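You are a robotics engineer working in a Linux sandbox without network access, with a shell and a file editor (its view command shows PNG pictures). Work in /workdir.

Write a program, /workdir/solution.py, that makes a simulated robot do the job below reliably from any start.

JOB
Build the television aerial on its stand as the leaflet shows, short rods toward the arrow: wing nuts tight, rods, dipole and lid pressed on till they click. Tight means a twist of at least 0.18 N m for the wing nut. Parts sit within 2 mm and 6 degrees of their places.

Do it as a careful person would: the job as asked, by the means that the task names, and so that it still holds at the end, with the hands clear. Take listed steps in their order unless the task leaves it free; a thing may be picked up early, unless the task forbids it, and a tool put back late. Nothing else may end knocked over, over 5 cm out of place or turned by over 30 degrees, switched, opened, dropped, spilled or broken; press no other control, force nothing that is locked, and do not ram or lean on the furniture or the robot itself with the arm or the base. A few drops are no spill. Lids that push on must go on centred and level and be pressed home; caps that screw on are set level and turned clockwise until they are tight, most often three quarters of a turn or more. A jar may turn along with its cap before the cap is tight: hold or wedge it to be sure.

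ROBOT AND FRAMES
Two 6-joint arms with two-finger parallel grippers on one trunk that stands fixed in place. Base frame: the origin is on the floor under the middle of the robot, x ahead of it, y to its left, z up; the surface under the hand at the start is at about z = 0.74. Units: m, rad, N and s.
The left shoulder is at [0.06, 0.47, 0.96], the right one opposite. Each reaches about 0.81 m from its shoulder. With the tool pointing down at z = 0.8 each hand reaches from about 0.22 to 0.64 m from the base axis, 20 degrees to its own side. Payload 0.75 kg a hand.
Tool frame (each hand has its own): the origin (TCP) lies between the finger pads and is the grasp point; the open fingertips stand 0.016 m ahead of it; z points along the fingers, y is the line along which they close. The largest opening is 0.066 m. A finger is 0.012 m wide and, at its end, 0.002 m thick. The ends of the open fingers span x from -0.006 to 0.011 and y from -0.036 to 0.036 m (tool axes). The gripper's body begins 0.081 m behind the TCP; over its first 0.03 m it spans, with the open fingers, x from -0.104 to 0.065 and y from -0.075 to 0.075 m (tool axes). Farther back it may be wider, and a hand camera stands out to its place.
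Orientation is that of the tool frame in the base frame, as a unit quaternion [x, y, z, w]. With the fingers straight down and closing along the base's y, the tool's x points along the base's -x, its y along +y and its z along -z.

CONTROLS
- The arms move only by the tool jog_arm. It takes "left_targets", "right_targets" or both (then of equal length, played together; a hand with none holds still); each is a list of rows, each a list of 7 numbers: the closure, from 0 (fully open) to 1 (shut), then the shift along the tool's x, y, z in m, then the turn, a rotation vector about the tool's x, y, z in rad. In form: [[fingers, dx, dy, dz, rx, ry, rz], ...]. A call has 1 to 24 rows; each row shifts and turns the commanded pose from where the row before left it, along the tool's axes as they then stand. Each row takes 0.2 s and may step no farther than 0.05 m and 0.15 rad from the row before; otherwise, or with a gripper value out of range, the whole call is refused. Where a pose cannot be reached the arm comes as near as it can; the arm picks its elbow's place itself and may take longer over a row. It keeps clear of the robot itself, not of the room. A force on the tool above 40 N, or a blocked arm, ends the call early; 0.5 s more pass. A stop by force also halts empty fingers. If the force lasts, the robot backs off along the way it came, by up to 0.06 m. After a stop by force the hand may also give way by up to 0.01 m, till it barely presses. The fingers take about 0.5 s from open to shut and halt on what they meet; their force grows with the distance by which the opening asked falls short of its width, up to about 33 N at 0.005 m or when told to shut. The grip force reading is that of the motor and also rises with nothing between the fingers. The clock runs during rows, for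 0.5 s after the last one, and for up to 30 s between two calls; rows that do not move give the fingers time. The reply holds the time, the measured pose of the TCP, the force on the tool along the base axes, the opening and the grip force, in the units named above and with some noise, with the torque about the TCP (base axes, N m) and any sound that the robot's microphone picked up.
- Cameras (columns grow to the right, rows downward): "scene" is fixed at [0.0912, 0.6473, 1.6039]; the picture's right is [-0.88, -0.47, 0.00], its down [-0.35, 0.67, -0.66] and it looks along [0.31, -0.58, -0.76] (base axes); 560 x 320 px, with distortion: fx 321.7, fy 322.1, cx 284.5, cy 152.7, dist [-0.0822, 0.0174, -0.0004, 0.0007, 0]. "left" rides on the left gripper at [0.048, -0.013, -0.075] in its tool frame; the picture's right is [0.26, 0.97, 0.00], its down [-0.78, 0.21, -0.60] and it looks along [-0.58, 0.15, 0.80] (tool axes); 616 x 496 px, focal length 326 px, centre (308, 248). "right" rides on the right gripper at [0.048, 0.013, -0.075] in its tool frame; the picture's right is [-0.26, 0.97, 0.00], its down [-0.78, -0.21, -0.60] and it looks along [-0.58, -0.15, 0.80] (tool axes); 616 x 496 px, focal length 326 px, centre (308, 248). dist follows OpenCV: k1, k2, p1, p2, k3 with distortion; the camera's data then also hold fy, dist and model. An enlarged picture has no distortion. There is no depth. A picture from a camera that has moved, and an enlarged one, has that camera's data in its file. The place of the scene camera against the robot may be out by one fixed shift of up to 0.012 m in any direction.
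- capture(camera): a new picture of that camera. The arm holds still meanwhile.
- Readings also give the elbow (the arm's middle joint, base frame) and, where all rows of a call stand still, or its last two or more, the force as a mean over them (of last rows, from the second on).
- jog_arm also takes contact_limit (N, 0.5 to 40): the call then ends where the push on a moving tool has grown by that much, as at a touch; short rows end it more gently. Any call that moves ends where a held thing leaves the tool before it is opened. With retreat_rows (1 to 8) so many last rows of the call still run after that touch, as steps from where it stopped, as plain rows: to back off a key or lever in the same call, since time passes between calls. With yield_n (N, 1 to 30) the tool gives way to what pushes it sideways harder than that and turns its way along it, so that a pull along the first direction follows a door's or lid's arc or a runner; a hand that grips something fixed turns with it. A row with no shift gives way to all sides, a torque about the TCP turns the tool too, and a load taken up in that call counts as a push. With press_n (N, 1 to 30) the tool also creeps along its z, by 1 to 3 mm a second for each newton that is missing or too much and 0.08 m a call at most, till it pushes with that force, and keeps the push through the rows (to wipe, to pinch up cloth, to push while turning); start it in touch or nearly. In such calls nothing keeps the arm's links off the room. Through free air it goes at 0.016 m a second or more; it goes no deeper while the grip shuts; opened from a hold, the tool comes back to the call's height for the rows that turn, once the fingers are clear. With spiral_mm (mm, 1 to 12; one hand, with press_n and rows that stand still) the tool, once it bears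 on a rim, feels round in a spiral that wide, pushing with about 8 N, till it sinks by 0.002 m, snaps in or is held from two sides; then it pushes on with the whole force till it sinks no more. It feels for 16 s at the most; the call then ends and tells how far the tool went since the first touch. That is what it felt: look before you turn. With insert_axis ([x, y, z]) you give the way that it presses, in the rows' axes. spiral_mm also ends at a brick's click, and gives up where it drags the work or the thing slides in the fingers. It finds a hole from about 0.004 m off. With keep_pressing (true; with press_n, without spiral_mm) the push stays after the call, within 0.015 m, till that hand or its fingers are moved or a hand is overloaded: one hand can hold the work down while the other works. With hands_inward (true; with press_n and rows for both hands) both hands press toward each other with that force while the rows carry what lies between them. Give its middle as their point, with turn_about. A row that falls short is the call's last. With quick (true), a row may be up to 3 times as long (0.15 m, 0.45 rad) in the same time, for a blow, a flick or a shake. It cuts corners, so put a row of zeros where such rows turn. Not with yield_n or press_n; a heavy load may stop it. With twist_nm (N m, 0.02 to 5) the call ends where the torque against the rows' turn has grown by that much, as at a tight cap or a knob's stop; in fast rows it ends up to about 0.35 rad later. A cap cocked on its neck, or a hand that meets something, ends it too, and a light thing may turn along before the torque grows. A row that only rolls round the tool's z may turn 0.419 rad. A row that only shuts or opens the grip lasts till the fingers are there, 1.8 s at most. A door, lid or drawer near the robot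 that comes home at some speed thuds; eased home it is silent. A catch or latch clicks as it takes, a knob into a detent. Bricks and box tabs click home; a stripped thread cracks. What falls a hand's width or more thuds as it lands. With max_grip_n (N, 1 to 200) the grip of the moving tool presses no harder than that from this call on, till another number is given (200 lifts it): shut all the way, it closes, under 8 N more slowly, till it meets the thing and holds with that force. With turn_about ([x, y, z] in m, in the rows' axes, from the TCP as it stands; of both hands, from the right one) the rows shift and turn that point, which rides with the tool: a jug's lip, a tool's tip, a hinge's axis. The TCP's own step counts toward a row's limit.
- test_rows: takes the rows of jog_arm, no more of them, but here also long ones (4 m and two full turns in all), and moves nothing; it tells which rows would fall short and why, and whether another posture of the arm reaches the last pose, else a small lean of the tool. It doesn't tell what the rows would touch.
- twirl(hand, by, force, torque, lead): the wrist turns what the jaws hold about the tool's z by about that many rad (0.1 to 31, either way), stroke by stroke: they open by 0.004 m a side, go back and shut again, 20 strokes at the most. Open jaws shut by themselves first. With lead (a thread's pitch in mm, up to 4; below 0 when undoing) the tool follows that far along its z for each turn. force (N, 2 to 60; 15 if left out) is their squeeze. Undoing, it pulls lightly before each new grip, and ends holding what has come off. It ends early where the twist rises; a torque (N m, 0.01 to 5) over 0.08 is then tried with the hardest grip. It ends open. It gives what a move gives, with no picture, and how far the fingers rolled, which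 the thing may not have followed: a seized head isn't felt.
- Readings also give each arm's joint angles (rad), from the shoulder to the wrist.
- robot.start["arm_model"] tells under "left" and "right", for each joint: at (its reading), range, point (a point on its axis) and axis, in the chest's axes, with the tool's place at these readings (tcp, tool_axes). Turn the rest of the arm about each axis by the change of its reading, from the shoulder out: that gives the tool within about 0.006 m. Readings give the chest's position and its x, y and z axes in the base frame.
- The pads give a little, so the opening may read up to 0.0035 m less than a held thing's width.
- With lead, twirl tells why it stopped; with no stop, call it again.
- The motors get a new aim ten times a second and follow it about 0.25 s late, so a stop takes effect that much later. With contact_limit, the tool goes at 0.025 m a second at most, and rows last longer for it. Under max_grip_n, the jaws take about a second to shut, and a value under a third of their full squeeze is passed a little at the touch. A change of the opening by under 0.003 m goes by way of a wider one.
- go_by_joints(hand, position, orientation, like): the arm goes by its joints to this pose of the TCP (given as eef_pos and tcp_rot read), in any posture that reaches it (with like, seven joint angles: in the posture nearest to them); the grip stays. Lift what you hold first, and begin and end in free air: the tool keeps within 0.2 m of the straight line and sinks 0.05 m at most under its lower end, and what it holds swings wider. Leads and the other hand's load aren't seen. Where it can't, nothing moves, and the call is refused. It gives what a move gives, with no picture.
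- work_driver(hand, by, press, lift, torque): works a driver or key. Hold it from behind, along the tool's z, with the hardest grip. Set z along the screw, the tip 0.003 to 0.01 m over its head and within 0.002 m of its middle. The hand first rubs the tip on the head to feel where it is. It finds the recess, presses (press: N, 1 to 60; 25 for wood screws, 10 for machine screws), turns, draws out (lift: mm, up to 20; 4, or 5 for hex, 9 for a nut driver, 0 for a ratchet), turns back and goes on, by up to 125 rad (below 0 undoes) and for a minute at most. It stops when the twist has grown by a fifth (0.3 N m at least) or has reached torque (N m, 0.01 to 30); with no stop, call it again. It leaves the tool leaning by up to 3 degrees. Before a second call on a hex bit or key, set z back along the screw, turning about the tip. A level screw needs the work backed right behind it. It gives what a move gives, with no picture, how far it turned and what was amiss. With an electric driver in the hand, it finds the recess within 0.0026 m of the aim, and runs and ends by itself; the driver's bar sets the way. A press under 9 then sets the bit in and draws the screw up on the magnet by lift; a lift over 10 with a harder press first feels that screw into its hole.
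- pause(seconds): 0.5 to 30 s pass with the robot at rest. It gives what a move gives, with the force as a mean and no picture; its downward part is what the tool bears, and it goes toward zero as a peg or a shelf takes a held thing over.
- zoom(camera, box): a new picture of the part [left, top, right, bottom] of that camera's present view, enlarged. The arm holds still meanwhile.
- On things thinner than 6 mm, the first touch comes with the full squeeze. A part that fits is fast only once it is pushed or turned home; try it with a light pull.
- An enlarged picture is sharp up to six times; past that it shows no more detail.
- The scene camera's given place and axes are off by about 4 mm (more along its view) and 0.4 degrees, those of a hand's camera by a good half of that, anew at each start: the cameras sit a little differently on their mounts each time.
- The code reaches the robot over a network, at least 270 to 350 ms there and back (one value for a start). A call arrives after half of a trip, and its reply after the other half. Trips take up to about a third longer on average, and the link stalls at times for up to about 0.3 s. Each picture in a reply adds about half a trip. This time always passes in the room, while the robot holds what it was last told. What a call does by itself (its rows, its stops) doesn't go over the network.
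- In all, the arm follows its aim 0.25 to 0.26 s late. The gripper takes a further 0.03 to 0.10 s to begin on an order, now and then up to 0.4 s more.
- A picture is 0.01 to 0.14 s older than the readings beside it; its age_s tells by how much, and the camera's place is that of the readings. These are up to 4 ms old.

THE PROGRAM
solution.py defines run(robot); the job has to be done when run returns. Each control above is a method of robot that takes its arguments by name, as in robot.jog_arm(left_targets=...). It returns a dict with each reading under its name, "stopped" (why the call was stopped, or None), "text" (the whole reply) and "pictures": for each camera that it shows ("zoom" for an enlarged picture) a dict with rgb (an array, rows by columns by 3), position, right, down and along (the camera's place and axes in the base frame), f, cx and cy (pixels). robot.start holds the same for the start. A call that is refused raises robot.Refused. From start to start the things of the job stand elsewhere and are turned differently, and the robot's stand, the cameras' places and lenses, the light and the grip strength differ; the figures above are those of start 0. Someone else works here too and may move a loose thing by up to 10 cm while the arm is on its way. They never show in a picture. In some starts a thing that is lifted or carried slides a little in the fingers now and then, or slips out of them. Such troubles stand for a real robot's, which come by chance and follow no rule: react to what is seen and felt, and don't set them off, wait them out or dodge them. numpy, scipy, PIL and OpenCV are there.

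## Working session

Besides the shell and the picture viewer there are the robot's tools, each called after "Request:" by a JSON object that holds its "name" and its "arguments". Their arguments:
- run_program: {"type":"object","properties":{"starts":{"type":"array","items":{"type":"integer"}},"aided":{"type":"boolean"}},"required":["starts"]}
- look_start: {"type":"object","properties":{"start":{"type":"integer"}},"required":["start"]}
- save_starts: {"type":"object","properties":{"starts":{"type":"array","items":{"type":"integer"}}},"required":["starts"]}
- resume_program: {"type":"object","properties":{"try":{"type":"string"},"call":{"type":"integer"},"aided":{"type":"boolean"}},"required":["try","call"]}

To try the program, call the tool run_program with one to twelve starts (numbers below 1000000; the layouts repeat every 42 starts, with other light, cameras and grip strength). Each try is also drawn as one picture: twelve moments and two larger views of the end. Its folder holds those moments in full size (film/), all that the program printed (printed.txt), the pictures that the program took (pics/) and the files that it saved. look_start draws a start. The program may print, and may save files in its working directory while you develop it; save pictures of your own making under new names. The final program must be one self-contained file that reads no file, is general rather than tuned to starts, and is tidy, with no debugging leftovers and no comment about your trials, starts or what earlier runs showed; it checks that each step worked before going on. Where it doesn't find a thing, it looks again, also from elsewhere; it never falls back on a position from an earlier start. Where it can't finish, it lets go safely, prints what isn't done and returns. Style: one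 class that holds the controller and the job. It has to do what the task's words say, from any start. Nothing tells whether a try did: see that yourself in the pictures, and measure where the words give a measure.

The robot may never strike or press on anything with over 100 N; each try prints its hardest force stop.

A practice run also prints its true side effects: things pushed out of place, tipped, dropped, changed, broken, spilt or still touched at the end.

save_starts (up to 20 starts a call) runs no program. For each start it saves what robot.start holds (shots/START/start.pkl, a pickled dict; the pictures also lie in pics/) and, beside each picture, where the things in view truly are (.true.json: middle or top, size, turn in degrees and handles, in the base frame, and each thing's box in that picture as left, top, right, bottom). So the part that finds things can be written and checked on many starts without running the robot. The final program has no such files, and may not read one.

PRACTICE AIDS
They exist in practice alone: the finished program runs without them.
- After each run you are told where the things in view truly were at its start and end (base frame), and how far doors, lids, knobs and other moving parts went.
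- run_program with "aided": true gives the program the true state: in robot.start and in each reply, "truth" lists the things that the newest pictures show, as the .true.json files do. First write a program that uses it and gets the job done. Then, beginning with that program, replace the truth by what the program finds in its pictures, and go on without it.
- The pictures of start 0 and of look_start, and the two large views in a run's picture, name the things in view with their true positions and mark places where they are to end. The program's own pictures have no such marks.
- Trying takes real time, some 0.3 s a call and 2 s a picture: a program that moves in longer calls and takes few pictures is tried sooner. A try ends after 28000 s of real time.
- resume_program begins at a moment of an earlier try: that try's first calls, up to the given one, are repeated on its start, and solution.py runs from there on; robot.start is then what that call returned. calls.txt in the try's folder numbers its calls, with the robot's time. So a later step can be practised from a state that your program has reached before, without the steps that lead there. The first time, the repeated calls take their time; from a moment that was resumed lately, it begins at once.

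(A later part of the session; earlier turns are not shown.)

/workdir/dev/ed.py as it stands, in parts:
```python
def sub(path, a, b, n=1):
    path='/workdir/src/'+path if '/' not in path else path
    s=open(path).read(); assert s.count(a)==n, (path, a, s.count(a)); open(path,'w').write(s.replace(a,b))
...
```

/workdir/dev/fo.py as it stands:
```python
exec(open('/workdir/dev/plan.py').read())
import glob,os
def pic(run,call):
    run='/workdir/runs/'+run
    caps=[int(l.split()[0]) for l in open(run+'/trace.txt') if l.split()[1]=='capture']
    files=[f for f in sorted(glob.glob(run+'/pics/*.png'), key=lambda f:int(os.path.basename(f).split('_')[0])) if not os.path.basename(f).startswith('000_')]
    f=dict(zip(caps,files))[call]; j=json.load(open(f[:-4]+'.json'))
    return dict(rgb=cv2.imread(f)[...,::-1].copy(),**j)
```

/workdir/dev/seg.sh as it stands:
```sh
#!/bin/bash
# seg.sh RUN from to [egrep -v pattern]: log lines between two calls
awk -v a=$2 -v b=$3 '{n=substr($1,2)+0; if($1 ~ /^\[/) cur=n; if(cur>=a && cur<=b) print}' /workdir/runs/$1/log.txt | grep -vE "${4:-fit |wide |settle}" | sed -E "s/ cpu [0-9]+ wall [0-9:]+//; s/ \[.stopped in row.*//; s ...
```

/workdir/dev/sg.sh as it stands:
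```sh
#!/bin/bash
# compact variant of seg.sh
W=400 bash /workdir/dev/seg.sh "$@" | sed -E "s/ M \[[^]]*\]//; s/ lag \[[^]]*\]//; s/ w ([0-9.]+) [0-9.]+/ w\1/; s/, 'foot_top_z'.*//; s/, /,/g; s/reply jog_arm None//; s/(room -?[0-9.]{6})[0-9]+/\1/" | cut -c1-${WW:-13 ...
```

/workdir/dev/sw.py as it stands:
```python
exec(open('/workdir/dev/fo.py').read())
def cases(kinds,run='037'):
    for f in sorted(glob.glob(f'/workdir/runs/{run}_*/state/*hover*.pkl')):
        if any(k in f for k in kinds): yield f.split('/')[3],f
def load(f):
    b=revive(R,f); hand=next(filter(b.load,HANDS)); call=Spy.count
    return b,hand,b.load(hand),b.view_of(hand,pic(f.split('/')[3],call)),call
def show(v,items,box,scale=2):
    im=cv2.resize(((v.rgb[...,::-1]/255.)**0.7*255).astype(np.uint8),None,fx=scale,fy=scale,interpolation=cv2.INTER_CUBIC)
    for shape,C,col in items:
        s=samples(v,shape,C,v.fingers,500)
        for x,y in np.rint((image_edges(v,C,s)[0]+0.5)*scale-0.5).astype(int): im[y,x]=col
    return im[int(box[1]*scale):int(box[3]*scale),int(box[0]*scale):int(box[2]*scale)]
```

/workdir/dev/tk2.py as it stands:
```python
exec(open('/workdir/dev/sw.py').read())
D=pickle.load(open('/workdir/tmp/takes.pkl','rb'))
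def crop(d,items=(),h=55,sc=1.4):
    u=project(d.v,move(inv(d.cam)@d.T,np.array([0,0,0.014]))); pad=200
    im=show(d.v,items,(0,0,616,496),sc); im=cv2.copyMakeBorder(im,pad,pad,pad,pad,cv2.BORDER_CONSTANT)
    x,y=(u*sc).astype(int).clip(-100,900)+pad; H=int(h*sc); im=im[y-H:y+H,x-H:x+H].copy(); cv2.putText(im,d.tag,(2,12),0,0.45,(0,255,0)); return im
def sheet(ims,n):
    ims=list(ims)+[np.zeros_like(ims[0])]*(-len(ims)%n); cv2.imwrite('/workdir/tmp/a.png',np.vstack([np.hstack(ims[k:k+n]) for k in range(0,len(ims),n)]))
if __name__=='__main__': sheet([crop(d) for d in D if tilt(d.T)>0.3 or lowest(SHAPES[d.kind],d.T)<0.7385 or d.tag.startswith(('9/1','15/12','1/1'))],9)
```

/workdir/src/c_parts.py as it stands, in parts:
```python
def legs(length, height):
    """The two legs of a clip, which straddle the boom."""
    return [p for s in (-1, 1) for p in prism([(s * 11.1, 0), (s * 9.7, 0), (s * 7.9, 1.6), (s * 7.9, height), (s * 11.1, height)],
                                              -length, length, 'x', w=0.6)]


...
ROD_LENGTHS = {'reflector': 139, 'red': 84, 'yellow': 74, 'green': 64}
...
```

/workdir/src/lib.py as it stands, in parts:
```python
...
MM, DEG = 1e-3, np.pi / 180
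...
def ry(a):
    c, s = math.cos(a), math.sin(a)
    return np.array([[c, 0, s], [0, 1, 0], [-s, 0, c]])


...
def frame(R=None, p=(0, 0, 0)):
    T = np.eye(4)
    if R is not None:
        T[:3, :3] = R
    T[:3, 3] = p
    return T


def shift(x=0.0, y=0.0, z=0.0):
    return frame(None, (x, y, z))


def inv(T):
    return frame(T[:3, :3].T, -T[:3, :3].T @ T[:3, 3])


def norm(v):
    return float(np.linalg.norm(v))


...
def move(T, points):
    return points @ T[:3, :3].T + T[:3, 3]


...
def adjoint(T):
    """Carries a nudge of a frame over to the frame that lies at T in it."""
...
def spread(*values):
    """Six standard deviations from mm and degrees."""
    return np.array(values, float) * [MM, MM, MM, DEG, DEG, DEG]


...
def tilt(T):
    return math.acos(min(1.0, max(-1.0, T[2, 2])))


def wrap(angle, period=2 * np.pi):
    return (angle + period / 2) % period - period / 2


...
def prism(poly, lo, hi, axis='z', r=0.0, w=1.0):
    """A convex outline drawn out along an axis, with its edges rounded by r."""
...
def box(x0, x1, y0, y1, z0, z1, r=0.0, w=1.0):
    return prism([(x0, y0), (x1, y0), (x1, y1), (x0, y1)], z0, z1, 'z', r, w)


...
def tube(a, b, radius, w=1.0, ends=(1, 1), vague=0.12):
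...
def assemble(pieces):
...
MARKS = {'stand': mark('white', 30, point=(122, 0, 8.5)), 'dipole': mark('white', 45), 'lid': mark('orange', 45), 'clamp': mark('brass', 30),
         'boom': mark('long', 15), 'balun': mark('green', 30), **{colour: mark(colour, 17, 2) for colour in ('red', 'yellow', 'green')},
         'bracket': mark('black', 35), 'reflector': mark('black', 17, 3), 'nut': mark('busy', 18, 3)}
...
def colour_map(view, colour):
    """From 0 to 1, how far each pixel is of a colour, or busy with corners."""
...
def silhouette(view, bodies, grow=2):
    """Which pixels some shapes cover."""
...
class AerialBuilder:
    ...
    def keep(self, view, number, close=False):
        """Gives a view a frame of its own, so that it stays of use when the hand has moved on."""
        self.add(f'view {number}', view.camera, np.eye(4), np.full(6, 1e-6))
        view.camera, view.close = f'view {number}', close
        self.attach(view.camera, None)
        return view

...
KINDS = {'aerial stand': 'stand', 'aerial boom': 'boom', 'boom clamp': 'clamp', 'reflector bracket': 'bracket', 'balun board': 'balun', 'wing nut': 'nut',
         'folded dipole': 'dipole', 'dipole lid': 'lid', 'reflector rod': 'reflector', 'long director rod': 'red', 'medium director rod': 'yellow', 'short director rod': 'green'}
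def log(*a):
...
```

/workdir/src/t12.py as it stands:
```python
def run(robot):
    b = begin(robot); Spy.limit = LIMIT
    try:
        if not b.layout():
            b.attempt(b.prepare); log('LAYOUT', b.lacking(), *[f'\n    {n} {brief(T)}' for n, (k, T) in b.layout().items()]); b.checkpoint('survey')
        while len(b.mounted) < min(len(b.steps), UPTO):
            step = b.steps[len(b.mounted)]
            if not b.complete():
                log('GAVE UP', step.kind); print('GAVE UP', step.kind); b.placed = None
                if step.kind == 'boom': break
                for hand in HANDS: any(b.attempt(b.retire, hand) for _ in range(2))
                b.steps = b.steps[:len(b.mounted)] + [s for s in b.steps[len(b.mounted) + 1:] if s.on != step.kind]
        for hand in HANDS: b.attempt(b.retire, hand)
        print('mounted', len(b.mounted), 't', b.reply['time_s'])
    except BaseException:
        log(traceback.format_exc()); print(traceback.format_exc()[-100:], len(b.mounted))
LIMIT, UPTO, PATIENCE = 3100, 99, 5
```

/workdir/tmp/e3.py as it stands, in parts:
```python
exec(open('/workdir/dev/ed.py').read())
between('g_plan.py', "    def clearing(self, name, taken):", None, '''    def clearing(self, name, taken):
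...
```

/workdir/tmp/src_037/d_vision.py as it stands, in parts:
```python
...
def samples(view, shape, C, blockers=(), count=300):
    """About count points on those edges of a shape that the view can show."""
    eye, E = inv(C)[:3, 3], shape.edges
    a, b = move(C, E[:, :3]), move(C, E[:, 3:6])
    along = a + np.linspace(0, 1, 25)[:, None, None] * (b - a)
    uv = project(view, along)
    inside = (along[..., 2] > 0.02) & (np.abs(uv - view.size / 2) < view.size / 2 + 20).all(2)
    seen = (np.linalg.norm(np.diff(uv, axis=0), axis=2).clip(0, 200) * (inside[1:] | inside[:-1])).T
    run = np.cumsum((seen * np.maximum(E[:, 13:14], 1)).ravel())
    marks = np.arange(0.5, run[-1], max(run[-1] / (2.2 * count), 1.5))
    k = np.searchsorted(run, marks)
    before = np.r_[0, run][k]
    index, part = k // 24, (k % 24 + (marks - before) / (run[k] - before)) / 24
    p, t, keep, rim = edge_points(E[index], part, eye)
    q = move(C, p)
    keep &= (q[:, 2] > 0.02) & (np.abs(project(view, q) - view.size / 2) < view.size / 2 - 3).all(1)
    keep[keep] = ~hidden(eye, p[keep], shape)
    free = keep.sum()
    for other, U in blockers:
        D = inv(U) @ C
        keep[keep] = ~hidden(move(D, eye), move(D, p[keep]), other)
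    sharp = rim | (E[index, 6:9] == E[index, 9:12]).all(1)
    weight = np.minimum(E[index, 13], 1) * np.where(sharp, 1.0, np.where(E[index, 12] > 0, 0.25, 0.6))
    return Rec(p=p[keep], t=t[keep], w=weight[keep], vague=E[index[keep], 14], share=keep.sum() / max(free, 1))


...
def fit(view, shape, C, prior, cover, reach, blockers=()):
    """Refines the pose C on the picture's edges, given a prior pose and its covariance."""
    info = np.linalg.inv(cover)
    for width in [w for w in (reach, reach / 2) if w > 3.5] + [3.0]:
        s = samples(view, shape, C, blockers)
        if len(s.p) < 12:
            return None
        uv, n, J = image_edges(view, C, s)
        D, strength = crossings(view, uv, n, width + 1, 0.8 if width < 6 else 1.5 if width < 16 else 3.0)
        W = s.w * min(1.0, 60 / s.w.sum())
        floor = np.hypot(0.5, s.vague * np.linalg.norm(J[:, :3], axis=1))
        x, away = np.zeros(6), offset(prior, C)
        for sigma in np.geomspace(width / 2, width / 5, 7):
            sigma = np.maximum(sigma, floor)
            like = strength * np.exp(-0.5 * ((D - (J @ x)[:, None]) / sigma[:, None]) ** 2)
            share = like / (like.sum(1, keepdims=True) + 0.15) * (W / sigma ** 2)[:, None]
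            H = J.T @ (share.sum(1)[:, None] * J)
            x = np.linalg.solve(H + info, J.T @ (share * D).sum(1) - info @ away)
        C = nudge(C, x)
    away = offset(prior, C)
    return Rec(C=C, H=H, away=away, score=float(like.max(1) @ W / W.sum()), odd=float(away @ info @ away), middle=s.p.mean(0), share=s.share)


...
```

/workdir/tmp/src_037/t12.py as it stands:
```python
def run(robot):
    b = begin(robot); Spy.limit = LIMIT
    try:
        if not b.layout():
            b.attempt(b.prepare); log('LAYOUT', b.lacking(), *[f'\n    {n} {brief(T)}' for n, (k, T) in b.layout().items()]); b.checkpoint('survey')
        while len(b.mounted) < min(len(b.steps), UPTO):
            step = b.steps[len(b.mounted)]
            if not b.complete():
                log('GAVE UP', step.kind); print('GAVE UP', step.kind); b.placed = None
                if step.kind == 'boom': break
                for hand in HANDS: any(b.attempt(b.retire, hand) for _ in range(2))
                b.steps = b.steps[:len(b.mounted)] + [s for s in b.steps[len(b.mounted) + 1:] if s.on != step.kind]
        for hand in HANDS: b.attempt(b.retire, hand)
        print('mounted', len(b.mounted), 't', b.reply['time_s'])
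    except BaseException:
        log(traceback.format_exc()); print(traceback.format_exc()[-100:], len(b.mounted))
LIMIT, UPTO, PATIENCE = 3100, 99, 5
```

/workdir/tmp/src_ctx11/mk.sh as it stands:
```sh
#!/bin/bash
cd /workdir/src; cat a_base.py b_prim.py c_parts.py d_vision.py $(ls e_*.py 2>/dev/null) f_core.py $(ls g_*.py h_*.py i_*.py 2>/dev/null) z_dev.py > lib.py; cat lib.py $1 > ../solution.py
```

View /workdir/tmp/a.png

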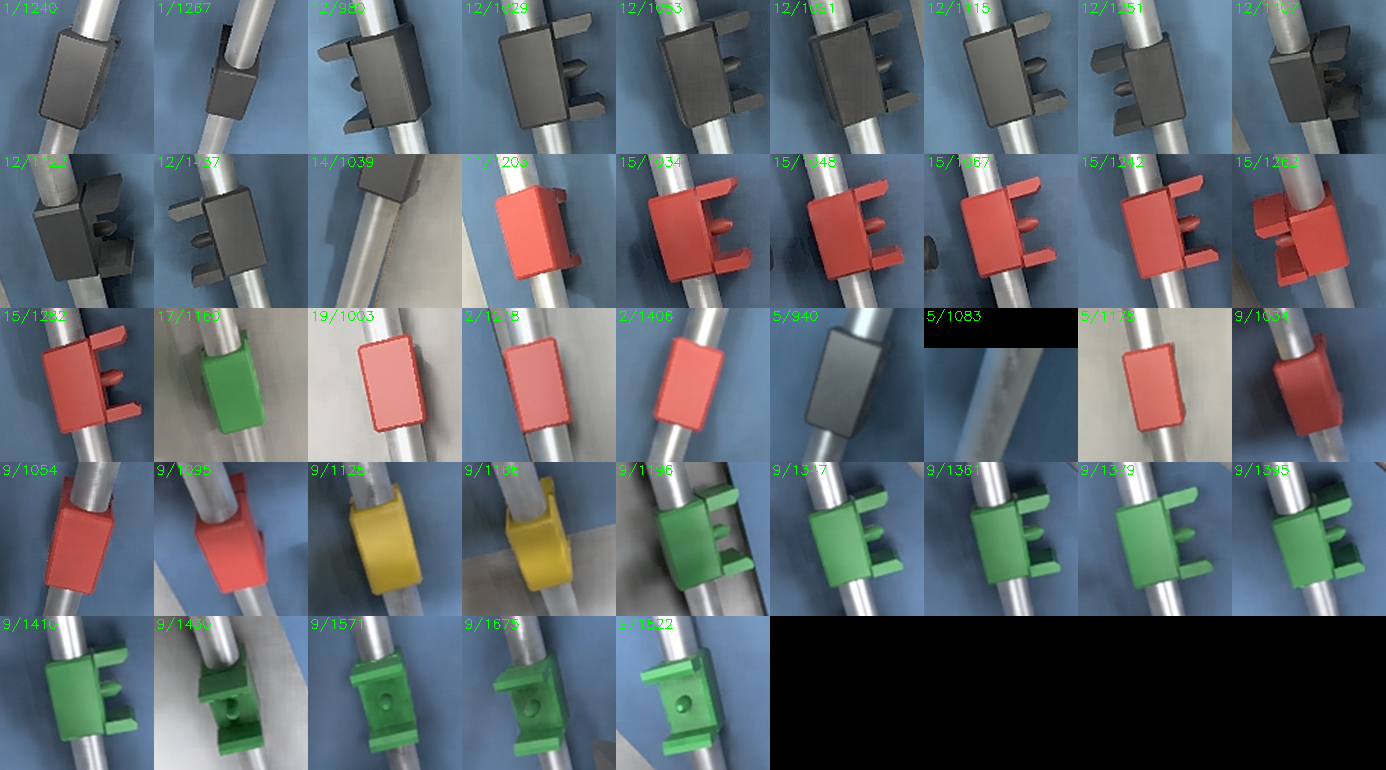

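```bash
cd /workdir; python3 - <<'EOF'
exec(open('/workdir/dev/ed.py').read())
sub('src/d_vision.py',"""    marks = np.arange(0.5, run[-1], max(run[-1] / (2.2 * count), 1.5))
""","""    spacing = max(run[-1] / (2.2 * count), 1.5)
    marks = np.arange(0.5, run[-1], spacing)
""")
sub('src/d_vision.py',"share=keep.sum() / max(free, 1))","share=keep.sum() / max(free, 1), spacing=spacing)")
sub('src/d_vision.py',"""    return Rec(C=C, H=H, away=away, score=float(like.max(1) @ W / W.sum()), odd=float(away @ info @ away), middle=s.p.mean(0), share=s.share)""",
"""    return Rec(C=C, H=H, away=away, score=float(like.max(1) @ W / W.sum()), odd=float(away @ info @ away), middle=s.p.mean(0),
               length=s.spacing * s.w.sum(), share=s.share)""")
EOF
./src/mk.sh t12.py; cat > dev/tk3.py <<'EOF'
exec(open('/workdir/dev/tk2.py').read().split("if __name__")[0])
SIDE_=['12/%d'%c for c in (980,1029,1053,1091,1115,1251,1407,1422,1437)]+['15/%d'%c for c in (1034,1048,1067,1242,1262,1282)]+['9/%d'%c for c in (1196,1347,1361,1379,1395,1410)]
DOWN_=['9/%d'%c for c in (1430,1571,1675,1822)]
D=[d for d in D if d.tag not in ('14/1039','5/1083')]
def clip(leg=9.1,pin=7.5,w=1):
    return assemble(box(-7,7,-11.1,11.1,9.1,23,1.3)+[p for s in (-1,1) for p in prism([(s*11.1,9.1-leg),(s*9.7,9.1-leg),(s*7.9,10.7-leg),(s*7.9,9.1),(s*11.1,9.1)],-7,7,'x',w=w)]
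        +tube((0,0,9.1),(0,0,9.1-pin),2.2,w,ends=(0,0.5))+[p for s in (-1,1) for p in tube((0,s*11.1,16),(0,s*40,16),4.95,0.3,ends=(0,0),vague=0.7)])
def rolls(d,shape):
    out=[]
    for k in range(4):
        T=d.T@shift(z=0.016)@frame(ry(k*np.pi/2))@shift(z=-0.016); C=inv(d.cam)@T
        A=adjoint(shift(z=-0.016)); cover=A@np.diag(spread(1.5,1.5,1.5,2,6,1)**2)@A.T
        f=fit(d.v,shape,C,C,cover,7,d.v.fingers); out.append((T,f))
    return out
def truth(d): return 90 if d.tag in SIDE_ else 180 if d.tag in DOWN_ else 0
if __name__=='__main__':
  for kw in eval(sys.argv[1]):
    S=clip(**kw); F=[rolls(d,S) for d in D]
    for s0 in (0.15,0.2,0.25,0.3,0.35):
        M=[]
        for d,r in zip(D,F):
            val=[(f.length*(f.score-s0)*norm(f.C[:3,3])/d.v.f*1e3 if f else -99, round(tilt(T)/DEG/90)*90) for T,f in r]
            good=max(v for v,t in val if t==truth(d)); M.append((round(good-max(v for v,t in val if t!=truth(d)),1),d.tag,truth(d)))
        M.sort(); print(kw,s0,'up',[m[:2] for m in M if m[2]==0][:3],'side',[m[:2] for m in M if m[2]==90][:2],'down',[m[0] for m in M if m[2]==180])
EOF
python3 dev/tk3.py "[{}]" | sed 's/np.float64//g'
```

```text
{} 0.15 up [((1.1), '19/1139'), ((1.7), '17/497'), ((2.0), '17/1129')] side [((-16.2), '12/1115'), ((-14.6), '12/1053')] down [(-7.5), (-0.7), (8.7), (38.0)]
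{} 0.2 up [((5.7), '17/497'), ((6.1), '19/1139'), ((6.5), '2/1137')] side [((-17.9), '12/1115'), ((-16.5), '12/1053')] down [(-8.4), (-3.7), (5.7), (32.8)]
{} 0.25 up [((9.0), '5/940'), ((9.7), '17/497'), ((10.2), '2/975')] side [((-19.5), '12/1115'), ((-18.4), '12/1053')] down [(-9.3), (-6.7), (2.7), (27.5)]
{} 0.3 up [((10.8), '5/940'), ((11.5), '2/975'), ((13.6), '0/51')] side [((-21.2), '12/1115'), ((-20.3), '12/1053')] down [(-10.2), (-9.7), (-0.3), (22.3)]
{} 0.35 up [((11.8), '5/940'), ((12.3), '2/975'), ((13.5), '0/51')] side [((-22.8), '12/1115'), ((-22.1), '12/1053')] down [(-12.7), (-11.1), (-3.3), (17.0)]
```

```bash
cd /workdir; python3 - <<'EOF'
exec(open('/workdir/dev/tk3.py').read().split("if __name__")[0])
S=clip(); ims=[]
for d in D:
    if d.tag in ('12/1115','12/1053','15/1034','15/1242','9/1379','9/1430','9/1571','9/1822'):
        r=rolls(d,S); T,f=max([(T,f) for T,f in r if round(tilt(T)/DEG/90)*90==truth(d)],key=lambda x:x[1].score)
        print(d.tag,[(round(tilt(T)/DEG),round(f.score,2),round(f.length)) for T,f in r])
        ims.append(crop(d,[(S,f.C,(255,0,255))],48,3.6))
sheet(ims,4)
EOF
```

```text
Traceback (most recent call last):
  File "<stdin>", line 1, in <module>
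  File "<string>", line 1
    exec(open('/workdir/dev/tk2.py').read().split("
                                                  ^
SyntaxError: unterminated string literal (detected at line 1)
```

View /workdir/tmp/a.png

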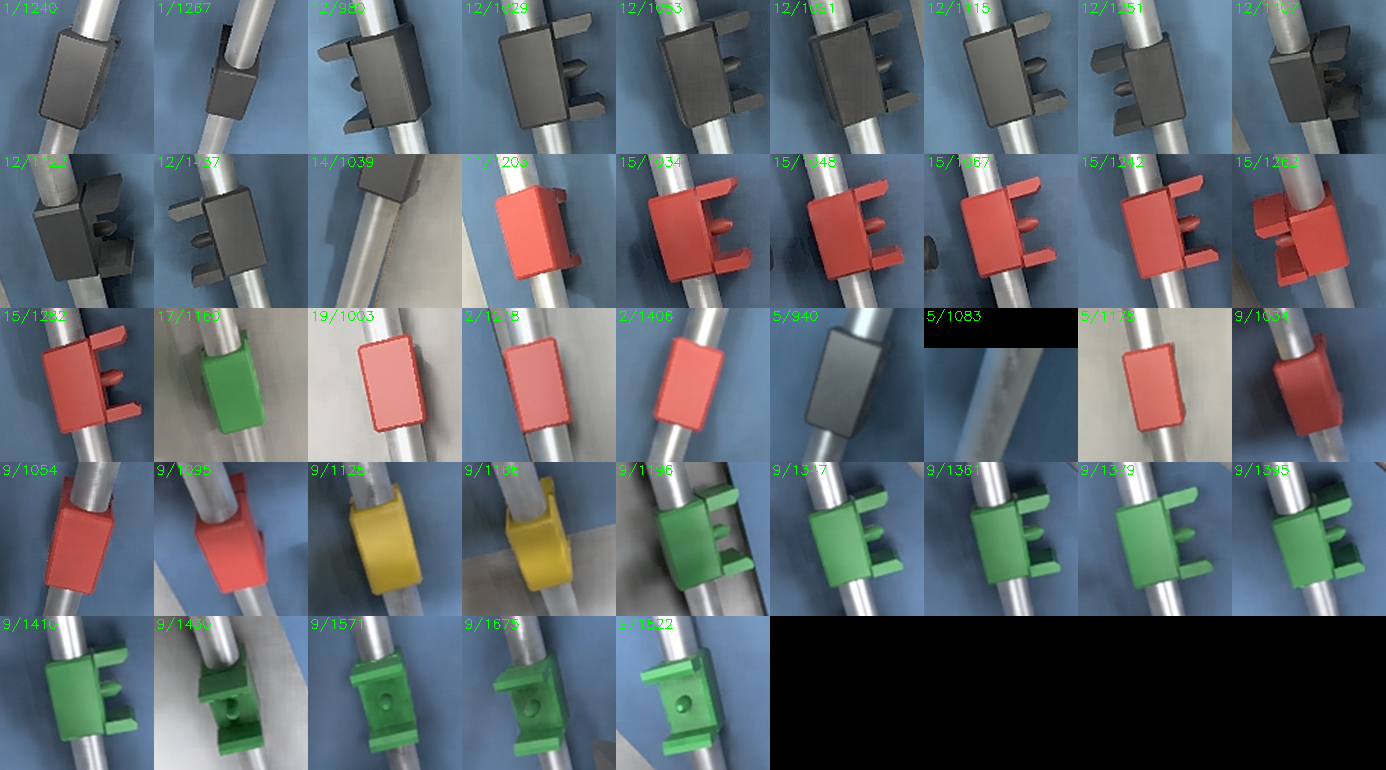

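```bash
cd /workdir; python3 - <<'EOF'
s=open('dev/tk2.py').read().split("if __name__")[0]; open('dev/tk2.py','w').write(s)
s=open('dev/tk3.py').read().split('\n',1)[1]; a,b=s.split("if __name__=='__main__':")
open('dev/tk3.py','w').write("exec(open('/workdir/dev/tk2.py').read())\n"+a); open('dev/tk4.py','w').write("exec(open('/workdir/dev/tk3.py').read())\nif True:"+b)
EOF
cat > dev/tk5.py <<'EOF'
exec(open('/workdir/dev/tk3.py').read())
S=clip(**eval(sys.argv[1])); ims=[]
for d in D:
    if d.tag in ('12/1115','12/1053','15/1034','15/1242','9/1379','9/1430','9/1571','9/1822'):
        r=rolls(d,S); T,f=max([(T,f) for T,f in r if round(tilt(T)/DEG/90)*90==truth(d)],key=lambda x:x[1].score)
        print(d.tag,[(round(tilt(T)/DEG),round(f.score,2),round(f.length)) for T,f in r])
        ims.append(crop(d,[(S,f.C,(255,0,255))],48,3.6))
sheet(ims,4)
EOF
python3 dev/tk5.py "{}"
```

```text
12/1053 [(3, 0.53, 304), (92, 0.38, 420), (177, 0.3, 477), (88, 0.3, 401)]
12/1115 [(3, 0.6, 272), (87, 0.37, 392), (177, 0.35, 440), (93, 0.42, 384)]
15/1034 [(89, 0.58, 443), (178, 0.32, 422), (91, 0.32, 425), (2, 0.51, 288)]
15/1242 [(3, 0.7, 308), (87, 0.62, 400), (177, 0.39, 455), (93, 0.39, 374)]
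9/1379 [(88, 0.48, 372), (177, 0.33, 433), (92, 0.36, 396), (3, 0.6, 265)]
9/1430 [(179, 0.46, 523), (90, 0.27, 458), (1, 0.42, 230), (90, 0.24, 422)]
9/1571 [(180, 0.39, 439), (90, 0.27, 423), (0, 0.44, 238), (90, 0.25, 411)]
9/1822 [(7, 0.45, 353), (86, 0.39, 382), (173, 0.38, 481), (94, 0.29, 425)]
```

View /workdir/tmp/a.png

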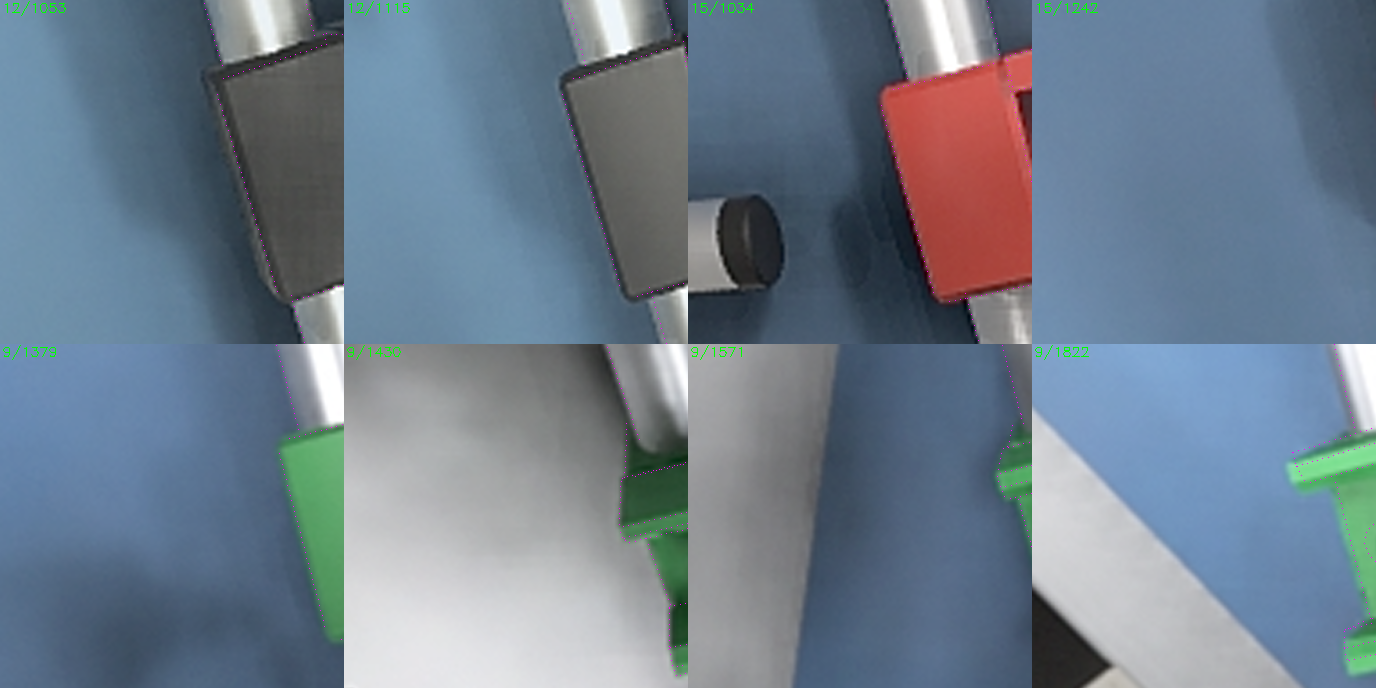

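```bash
cd /workdir; sed -i 's/.clip(-100,900)+pad/.clip(0,[int(616*sc),int(496*sc)])+pad/' dev/tk2.py; sed -i 's/im\[y,x\]=col/im[y:y+1+(scale>2),x:x+1+(scale>2)]=col/' dev/sw.py; python3 dev/tk5.py "{}" >/dev/null
```

```text
(no output)
```

View /workdir/tmp/a.png

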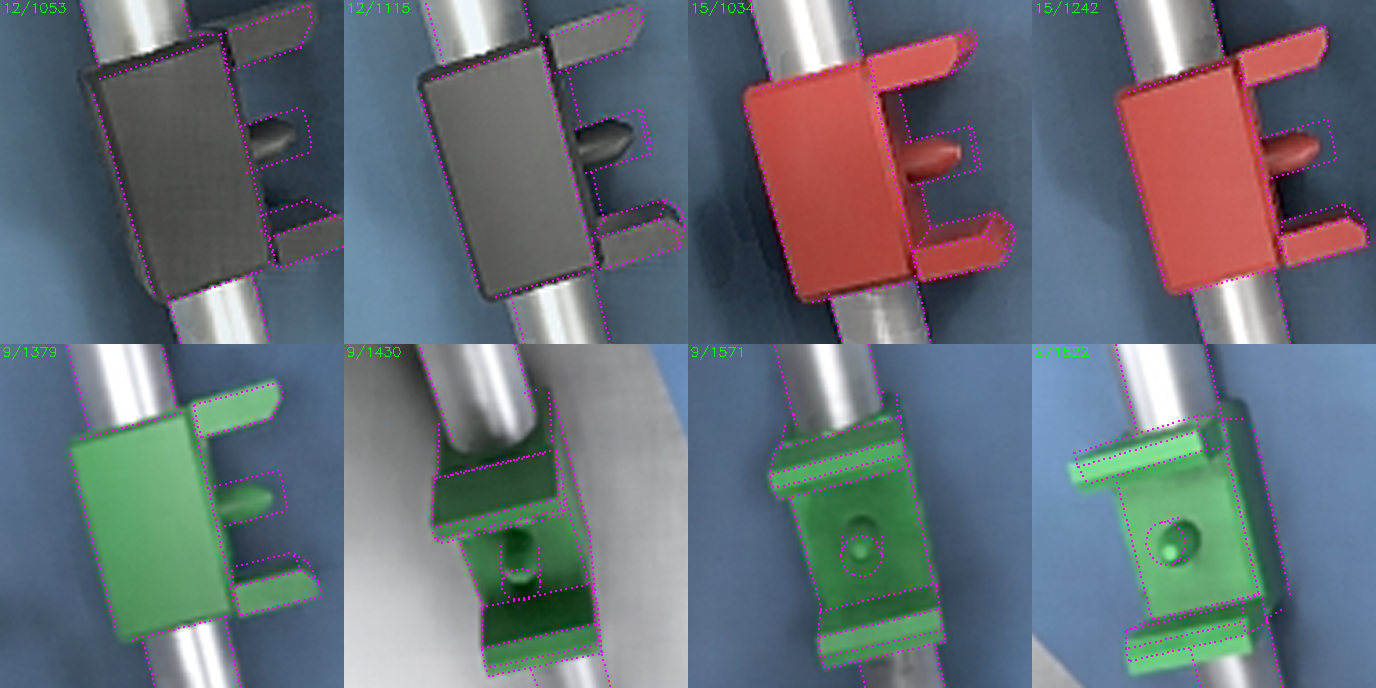

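```bash
cd /workdir; cat > dev/tk6.py <<'EOF'
exec(open('/workdir/dev/tk3.py').read())
def rod2(half,w=0.6):
    return assemble(box(-7,7,-11.1,11.1,9.1,23,1.3,w=2)+legs(7,9.1)+tube((0,0,9.1),(0,0,4.5),1.9,w,ends=(0,0),vague=0.3)
        +[p for s in (-1,1) for p in tube((0,s*11.1,16),(0,s*half,16),4.95,ends=(1,5),vague=0.7)])
def rolls2(d):
    out=[]; S=rod2(ROD_LENGTHS[d.kind]); v=d.v
    for k in range(4):
        T=d.T@shift(z=0.016)@frame(ry(k*np.pi/2))@shift(z=-0.016)
        ax=T[:3,1]; roll=math.atan2(-T[2,0],T[2,2]); T=T@shift(z=0.016)@frame(ry(-wrap(roll,np.pi/2)))@shift(z=-0.016)
        C=inv(d.cam)@T
        A=adjoint(shift(z=-0.016)); cover=A@np.diag(spread(1.5,1.5,1.5,2,3,1)**2)@A.T
        f=fit(v,S,C,C,cover,7,v.fingers)
        ins=silhouette(v,[(Rec(solids=S.solids[:-2]),f.C)],0)&v.free
        px=norm(move(f.C,np.array([0,0,0.016])))/v.f*1e3
        out.append((round(tilt(T)/DEG/90)*90,f.score,f.length*px,(colour_map(v,MARKS[d.kind].colour)[ins]-0.5).sum()*px**2,k))
    return out
F=[rolls2(d) for d in D]; pickle.dump(F,open('/workdir/tmp/F.pkl','wb'))
for s0,we,wr in ((0.2,1,0),(0.2,0,1),(0.15,1,1),(0.2,1,1),(0.3,1,1),(0.2,0.5,1),(0.2,1,2)):
    M=[]
    for d,r in zip(D,F):
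        val=[(we*L*(sc-s0)+wr*reg,t,k) for t,sc,L,reg,k in r]
        good=max(v for v,t,k in val if t==truth(d)); M.append((round(float(good-max(v for v,t,k in val if t!=truth(d)))),d.tag,truth(d)))
    M.sort(); print(s0,we,wr,'up',[m[:2] for m in M if m[2]==0][:3],'side',[m[:2] for m in M if m[2]==90][:2],'down',[m[0] for m in M if m[2]==180])
EOF
python3 dev/tk6.py
```

```text
0.2 1 0 up [(-24, '9/1128'), (-20, '15/1305'), (-18, '2/1180')] side [(-14, '12/1115'), (-11, '12/1029')] down [-14, -4, 2, 28]
0.2 0 1 up [(-9, '2/975'), (-8, '19/969'), (-5, '19/1057')] side [(-2, '12/1091'), (15, '12/980')] down [28, 53, 59, 69]
0.15 1 1 up [(-1, '2/975'), (3, '19/1057'), (15, '7/1274')] side [(6, '12/1091'), (20, '12/1029')] down [14, 55, 56, 96]
0.2 1 1 up [(-2, '2/975'), (3, '19/1057'), (17, '7/1274')] side [(5, '12/1091'), (17, '12/1029')] down [14, 54, 55, 96]
0.3 1 1 up [(-5, '2/975'), (2, '19/1057'), (21, '19/830')] side [(4, '12/1091'), (11, '12/1029')] down [13, 54, 54, 96]
0.2 0.5 1 up [(-6, '2/975'), (-1, '19/1057'), (7, '19/830')] side [(1, '12/1091'), (26, '12/1053')] down [21, 53, 57, 82]
0.2 1 2 up [(-11, '2/975'), (-2, '19/1057'), (15, '19/830')] side [(3, '12/1091'), (52, '12/1053')] down [42, 107, 114, 165]
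```

```bash
cd /workdir; WW=135 bash dev/sg.sh 037_start2 1414 1475 "travel|vantages|relaxed|fit |wide " | sed -E 's/ w0.0[0-9]* / /; s/long director rod//' | head -64; sed -n '1420,1428p' runs/037_start2/trace.txt | cut -c1-150
```

```text
[1414] in hand 3 deeper 1.4
[1414] mount red 1 left cost 1.0 ['boom','stand','clamp','nut 3']
[1417] doubt [0.3 0.2 0.4 0.3 0.9 0.2]
[1419] doubt [0.3 0.2 0.3 0.3 0.8 0.1] lean 16 room 0.0019 in hand [0.8 -2. 1.1 0.3 -3.6 0.4]
[1419] CHECKPOINT hover red 1 t 2586.2
[1419] in hand 4 deeper 1.6
[1419] settle [-1.6 0. -3.6] [0.3 -0.1 0.2]
[1420] settle [2.3 0.9 -1.1] [0.1 0.5 -0.2]
[1421] settle [2.2 0.7 -0.9] [0. 0.5 0.1]
[1422] settle [-0.6 -0.5 -1.4] [-0.2 -0.1 0.2]
[1424] lower [0.2 0.8 12.5 0.2 -0.1 -0.2] F [-1.8,3.7,0.7] tool [459.4 55.6 879.3]
[1425] lower [-0.2 0.2 9.2 -0.1 0.2 -0.] F [-5.5,7.4,1.7] tool [459. 55.8 876.]
[1426] lower [0.1 0.4 9. -0.1 0.2 -0.] F [-5.0,5.9,4.6] tool [459.3 55.5 875.8]
[1427] lower [0.7 0.9 9. -0. 0.1 -0.1] F [-2.8,3.4,7.8] tool [459.7 54.9 875.8]
[1427] PECK red 1 [0. 0.] [0.7 0.9 9. -0. 0.1 -0.1] False 0.0
[1428] TRUTH {'',[0.463,0.056,0.858],89.0,4
[1432] in hand 4 deeper 1.5
[1432] settle [-0.4 -1. 0.2] [-0.3 0.7 0.1]
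[1433] settle [2.7 1.2 0.4] [-0.3 0.7 -0.1]
[1434] settle [0.9 1.7 1.1] [-0.1 0.2 -0.3]
[1435] settle [-0.1 -1.2 1.6] [-0.9 -0.1 -0.1]
[1437] lower [1. -0.6 10.9 -0.1 0.3 -0.1] F [-6.0,5.6,-0.3] tool [458.2 54.5 877.9]
[1438] lower [2.2 0.5 9.9 0.1 0.1 -0.1] F [0.1,0.2,1.5] tool [459.3 53.5 876.9]
[1439] lower [1.9 0.8 8.3 0.1 0.2 -0.] F [-2.5,2.5,4.1] tool [459.5 53.7 875.3]
[1440] lower [2.3 1.6 8.4 0.3 0.1 -0.1] F [-1.4,1.2,6.5] tool [460.3 53.4 875.4]
[1441] lower [2.6 2.1 8.4 0.4 0.1 -0.1] F [-4.6,4.4,7.4] tool [460.6 53.1 875.4]
[1441] PECK red 1 [0. 0.] [2.6 2.1 8.4 0.4 0.1 -0.1] False 0.0
[1442] TRUTH {'',[0.464,0.054,0.859],89.0,5
[1446] in hand 4 deeper 1.4
[1446] settle [-3.7 -1.6 -3.] [-0.1 0.3 0.6]
[1447] settle [2.8 1.3 0.7] [-0.2 0.4 0.1]
[1448] settle [0.4 -0.5 -0.3] [-0.6 -0.6 -0.3]
[1449] settle [0.4 -0.4 -0.4] [-0.6 -0.6 -0.3]
[1451] lower [0.3 0.4 10.7 0.8 0.6 0.4] F [-3.8,6.9,0.2] tool [458.9 56.2 877.8]
[1452] lower [0.6 -0.4 9.2 0.6 0.7 0.] F [-0.4,0.7,1.7] tool [458.3 55.9 876.3]
[1453] lower [0.3 -0.2 8.2 0.6 0.8 -0.] F [-3.3,2.8,2.6] tool [458.4 56.1 875.3]
[1454] lower [0.9 -0.2 7.9 0.7 0.8 -0.1] F [-2.3,0.8,6.2] tool [458.4 55.6 875.]
[1455] lower [1.7 -0.3 7.3 0.8 0.9 -0.3] F [-8.8,9.7,7.8] tool [458.3 54.7 874.4]
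[1455] PECK red 1 [-1.2 0.] [0.5 -0.3 7.3 0.8 0.9 -0.3] False 0.8
[1456] TRUTH {'',[0.461,0.056,0.858],89.0,6
[1460] in hand 5 deeper 1.1
[1460] settle [-3.2 -2.7 -4.5] [-0.3 1.7 0.3]
[1461] settle [2.9 1.4 0.9] [-0.2 0.4 0.1]
[1462] settle [-0.1 -0.7 -0.2] [-0.6 -0.5 -0.2]
[1463] settle [-0. 0.7 -0.1] [-0.2 -0.5 -0.2]
[1465] lower [-0.1 1.4 14.1 0.9 0.3 0.2] F [-0.7,1.8,1.6] tool [459.9 54.5 881.4]
[1466] lower [0.6 1.4 8.3 0.7 0.5 0.] F [-3.5,5.2,2.7] tool [459.9 53.7 875.6]
[1467] lower [0.6 1.4 8.2 0.8 0.4 -0.] F [-4.9,6.3,3.7] tool [460. 53.7 875.5]
[1468] lower [1.1 1.9 8.1 0.8 0.4 0.1] F [-3.1,3.7,6.0] tool [460.4 53.3 875.4]
[1469] lower [2. 2.9 7.5 0.9 0.4 0.1] F [-8.3,8.5,8.5] tool [461.4 52.4 874.8]
[1469] PECK red 1 [1.2 0.] [3.2 2.9 7.5 0.9 0.4 0.1] False 0.1
[1470] TRUTH {'',[0.465,0.054,0.859],89.0,6
[1474] in hand 5 deeper 0.9
[1474] settle [-5. -3.8 -1.6] [-0. 0.6 0.4]
[1475] settle [3.2 2.2 -0.2] [-0.3 0.1 0.]
1420 jog_arm {'left_targets': 1} 2588.6 [0.4534, 0.0477, 0.8812] [0.913, 0.764, 0.0, 1.021, -0.286, 1.21, -2.246] [-0.2, 2.2, 0.6] [-0.11, -0.1, -0.03
1421 jog_arm {'left_targets': 1} 2589.8 [0.4534, 0.0479, 0.881] [0.913, 0.764, 0.0, 1.021, -0.288, 1.21, -2.241] [-1.9, 1.9, 0.9] [0.0, 0.07, 0.03] 0.
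1422 jog_arm {'left_targets': 1} 2590.8 [0.4559, 0.049, 0.8815] [0.911, 0.764, 0.0, 1.021, -0.297, 1.206, -2.239] [-1.9, 2.1, 0.7] [0.07, 0.07, 0.06] 
1423 jog_arm {'left_targets': 1} 2591.9 [0.4555, 0.049, 0.8796] [0.911, 0.766, 0.0, 1.026, -0.297, 1.199, -2.241] [2.0, -3.0, 1.0] [0.07, 0.15, 0.02] 
1424 jog_arm {'left_targets': 1} 2592.9 [0.4559, 0.0485, 0.8786] [0.911, 0.766, 0.0, 1.03, -0.298, 1.19, -2.241] [-1.8, 3.7, 0.7] [-0.07, -0.04, -0.05
1425 jog_arm {'left_targets': 1} 2594.0 [0.4556, 0.0487, 0.8753] [0.911, 0.773, 0.0, 1.026, -0.295, 1.196, -2.241] [-5.5, 7.4, 1.7] [-0.04, -0.1, -0.0
1426 jog_arm {'left_targets': 1} 2595.1 [0.4559, 0.0483, 0.8751] [0.911, 0.775, 0.0, 1.025, -0.295, 1.196, -2.241] [-5.0, 5.9, 4.6] [0.05, 0.11, 0.02]
1427 jog_arm {'left_targets': 1} 2596.1 [0.4562, 0.0479, 0.8751] [0.911, 0.775, 0.0, 1.023, -0.295, 1.192, -2.241] [-2.8, 3.4, 7.8] [0.18, 0.22, 0.01]
1428 capture {'camera': 'scene'} None
```

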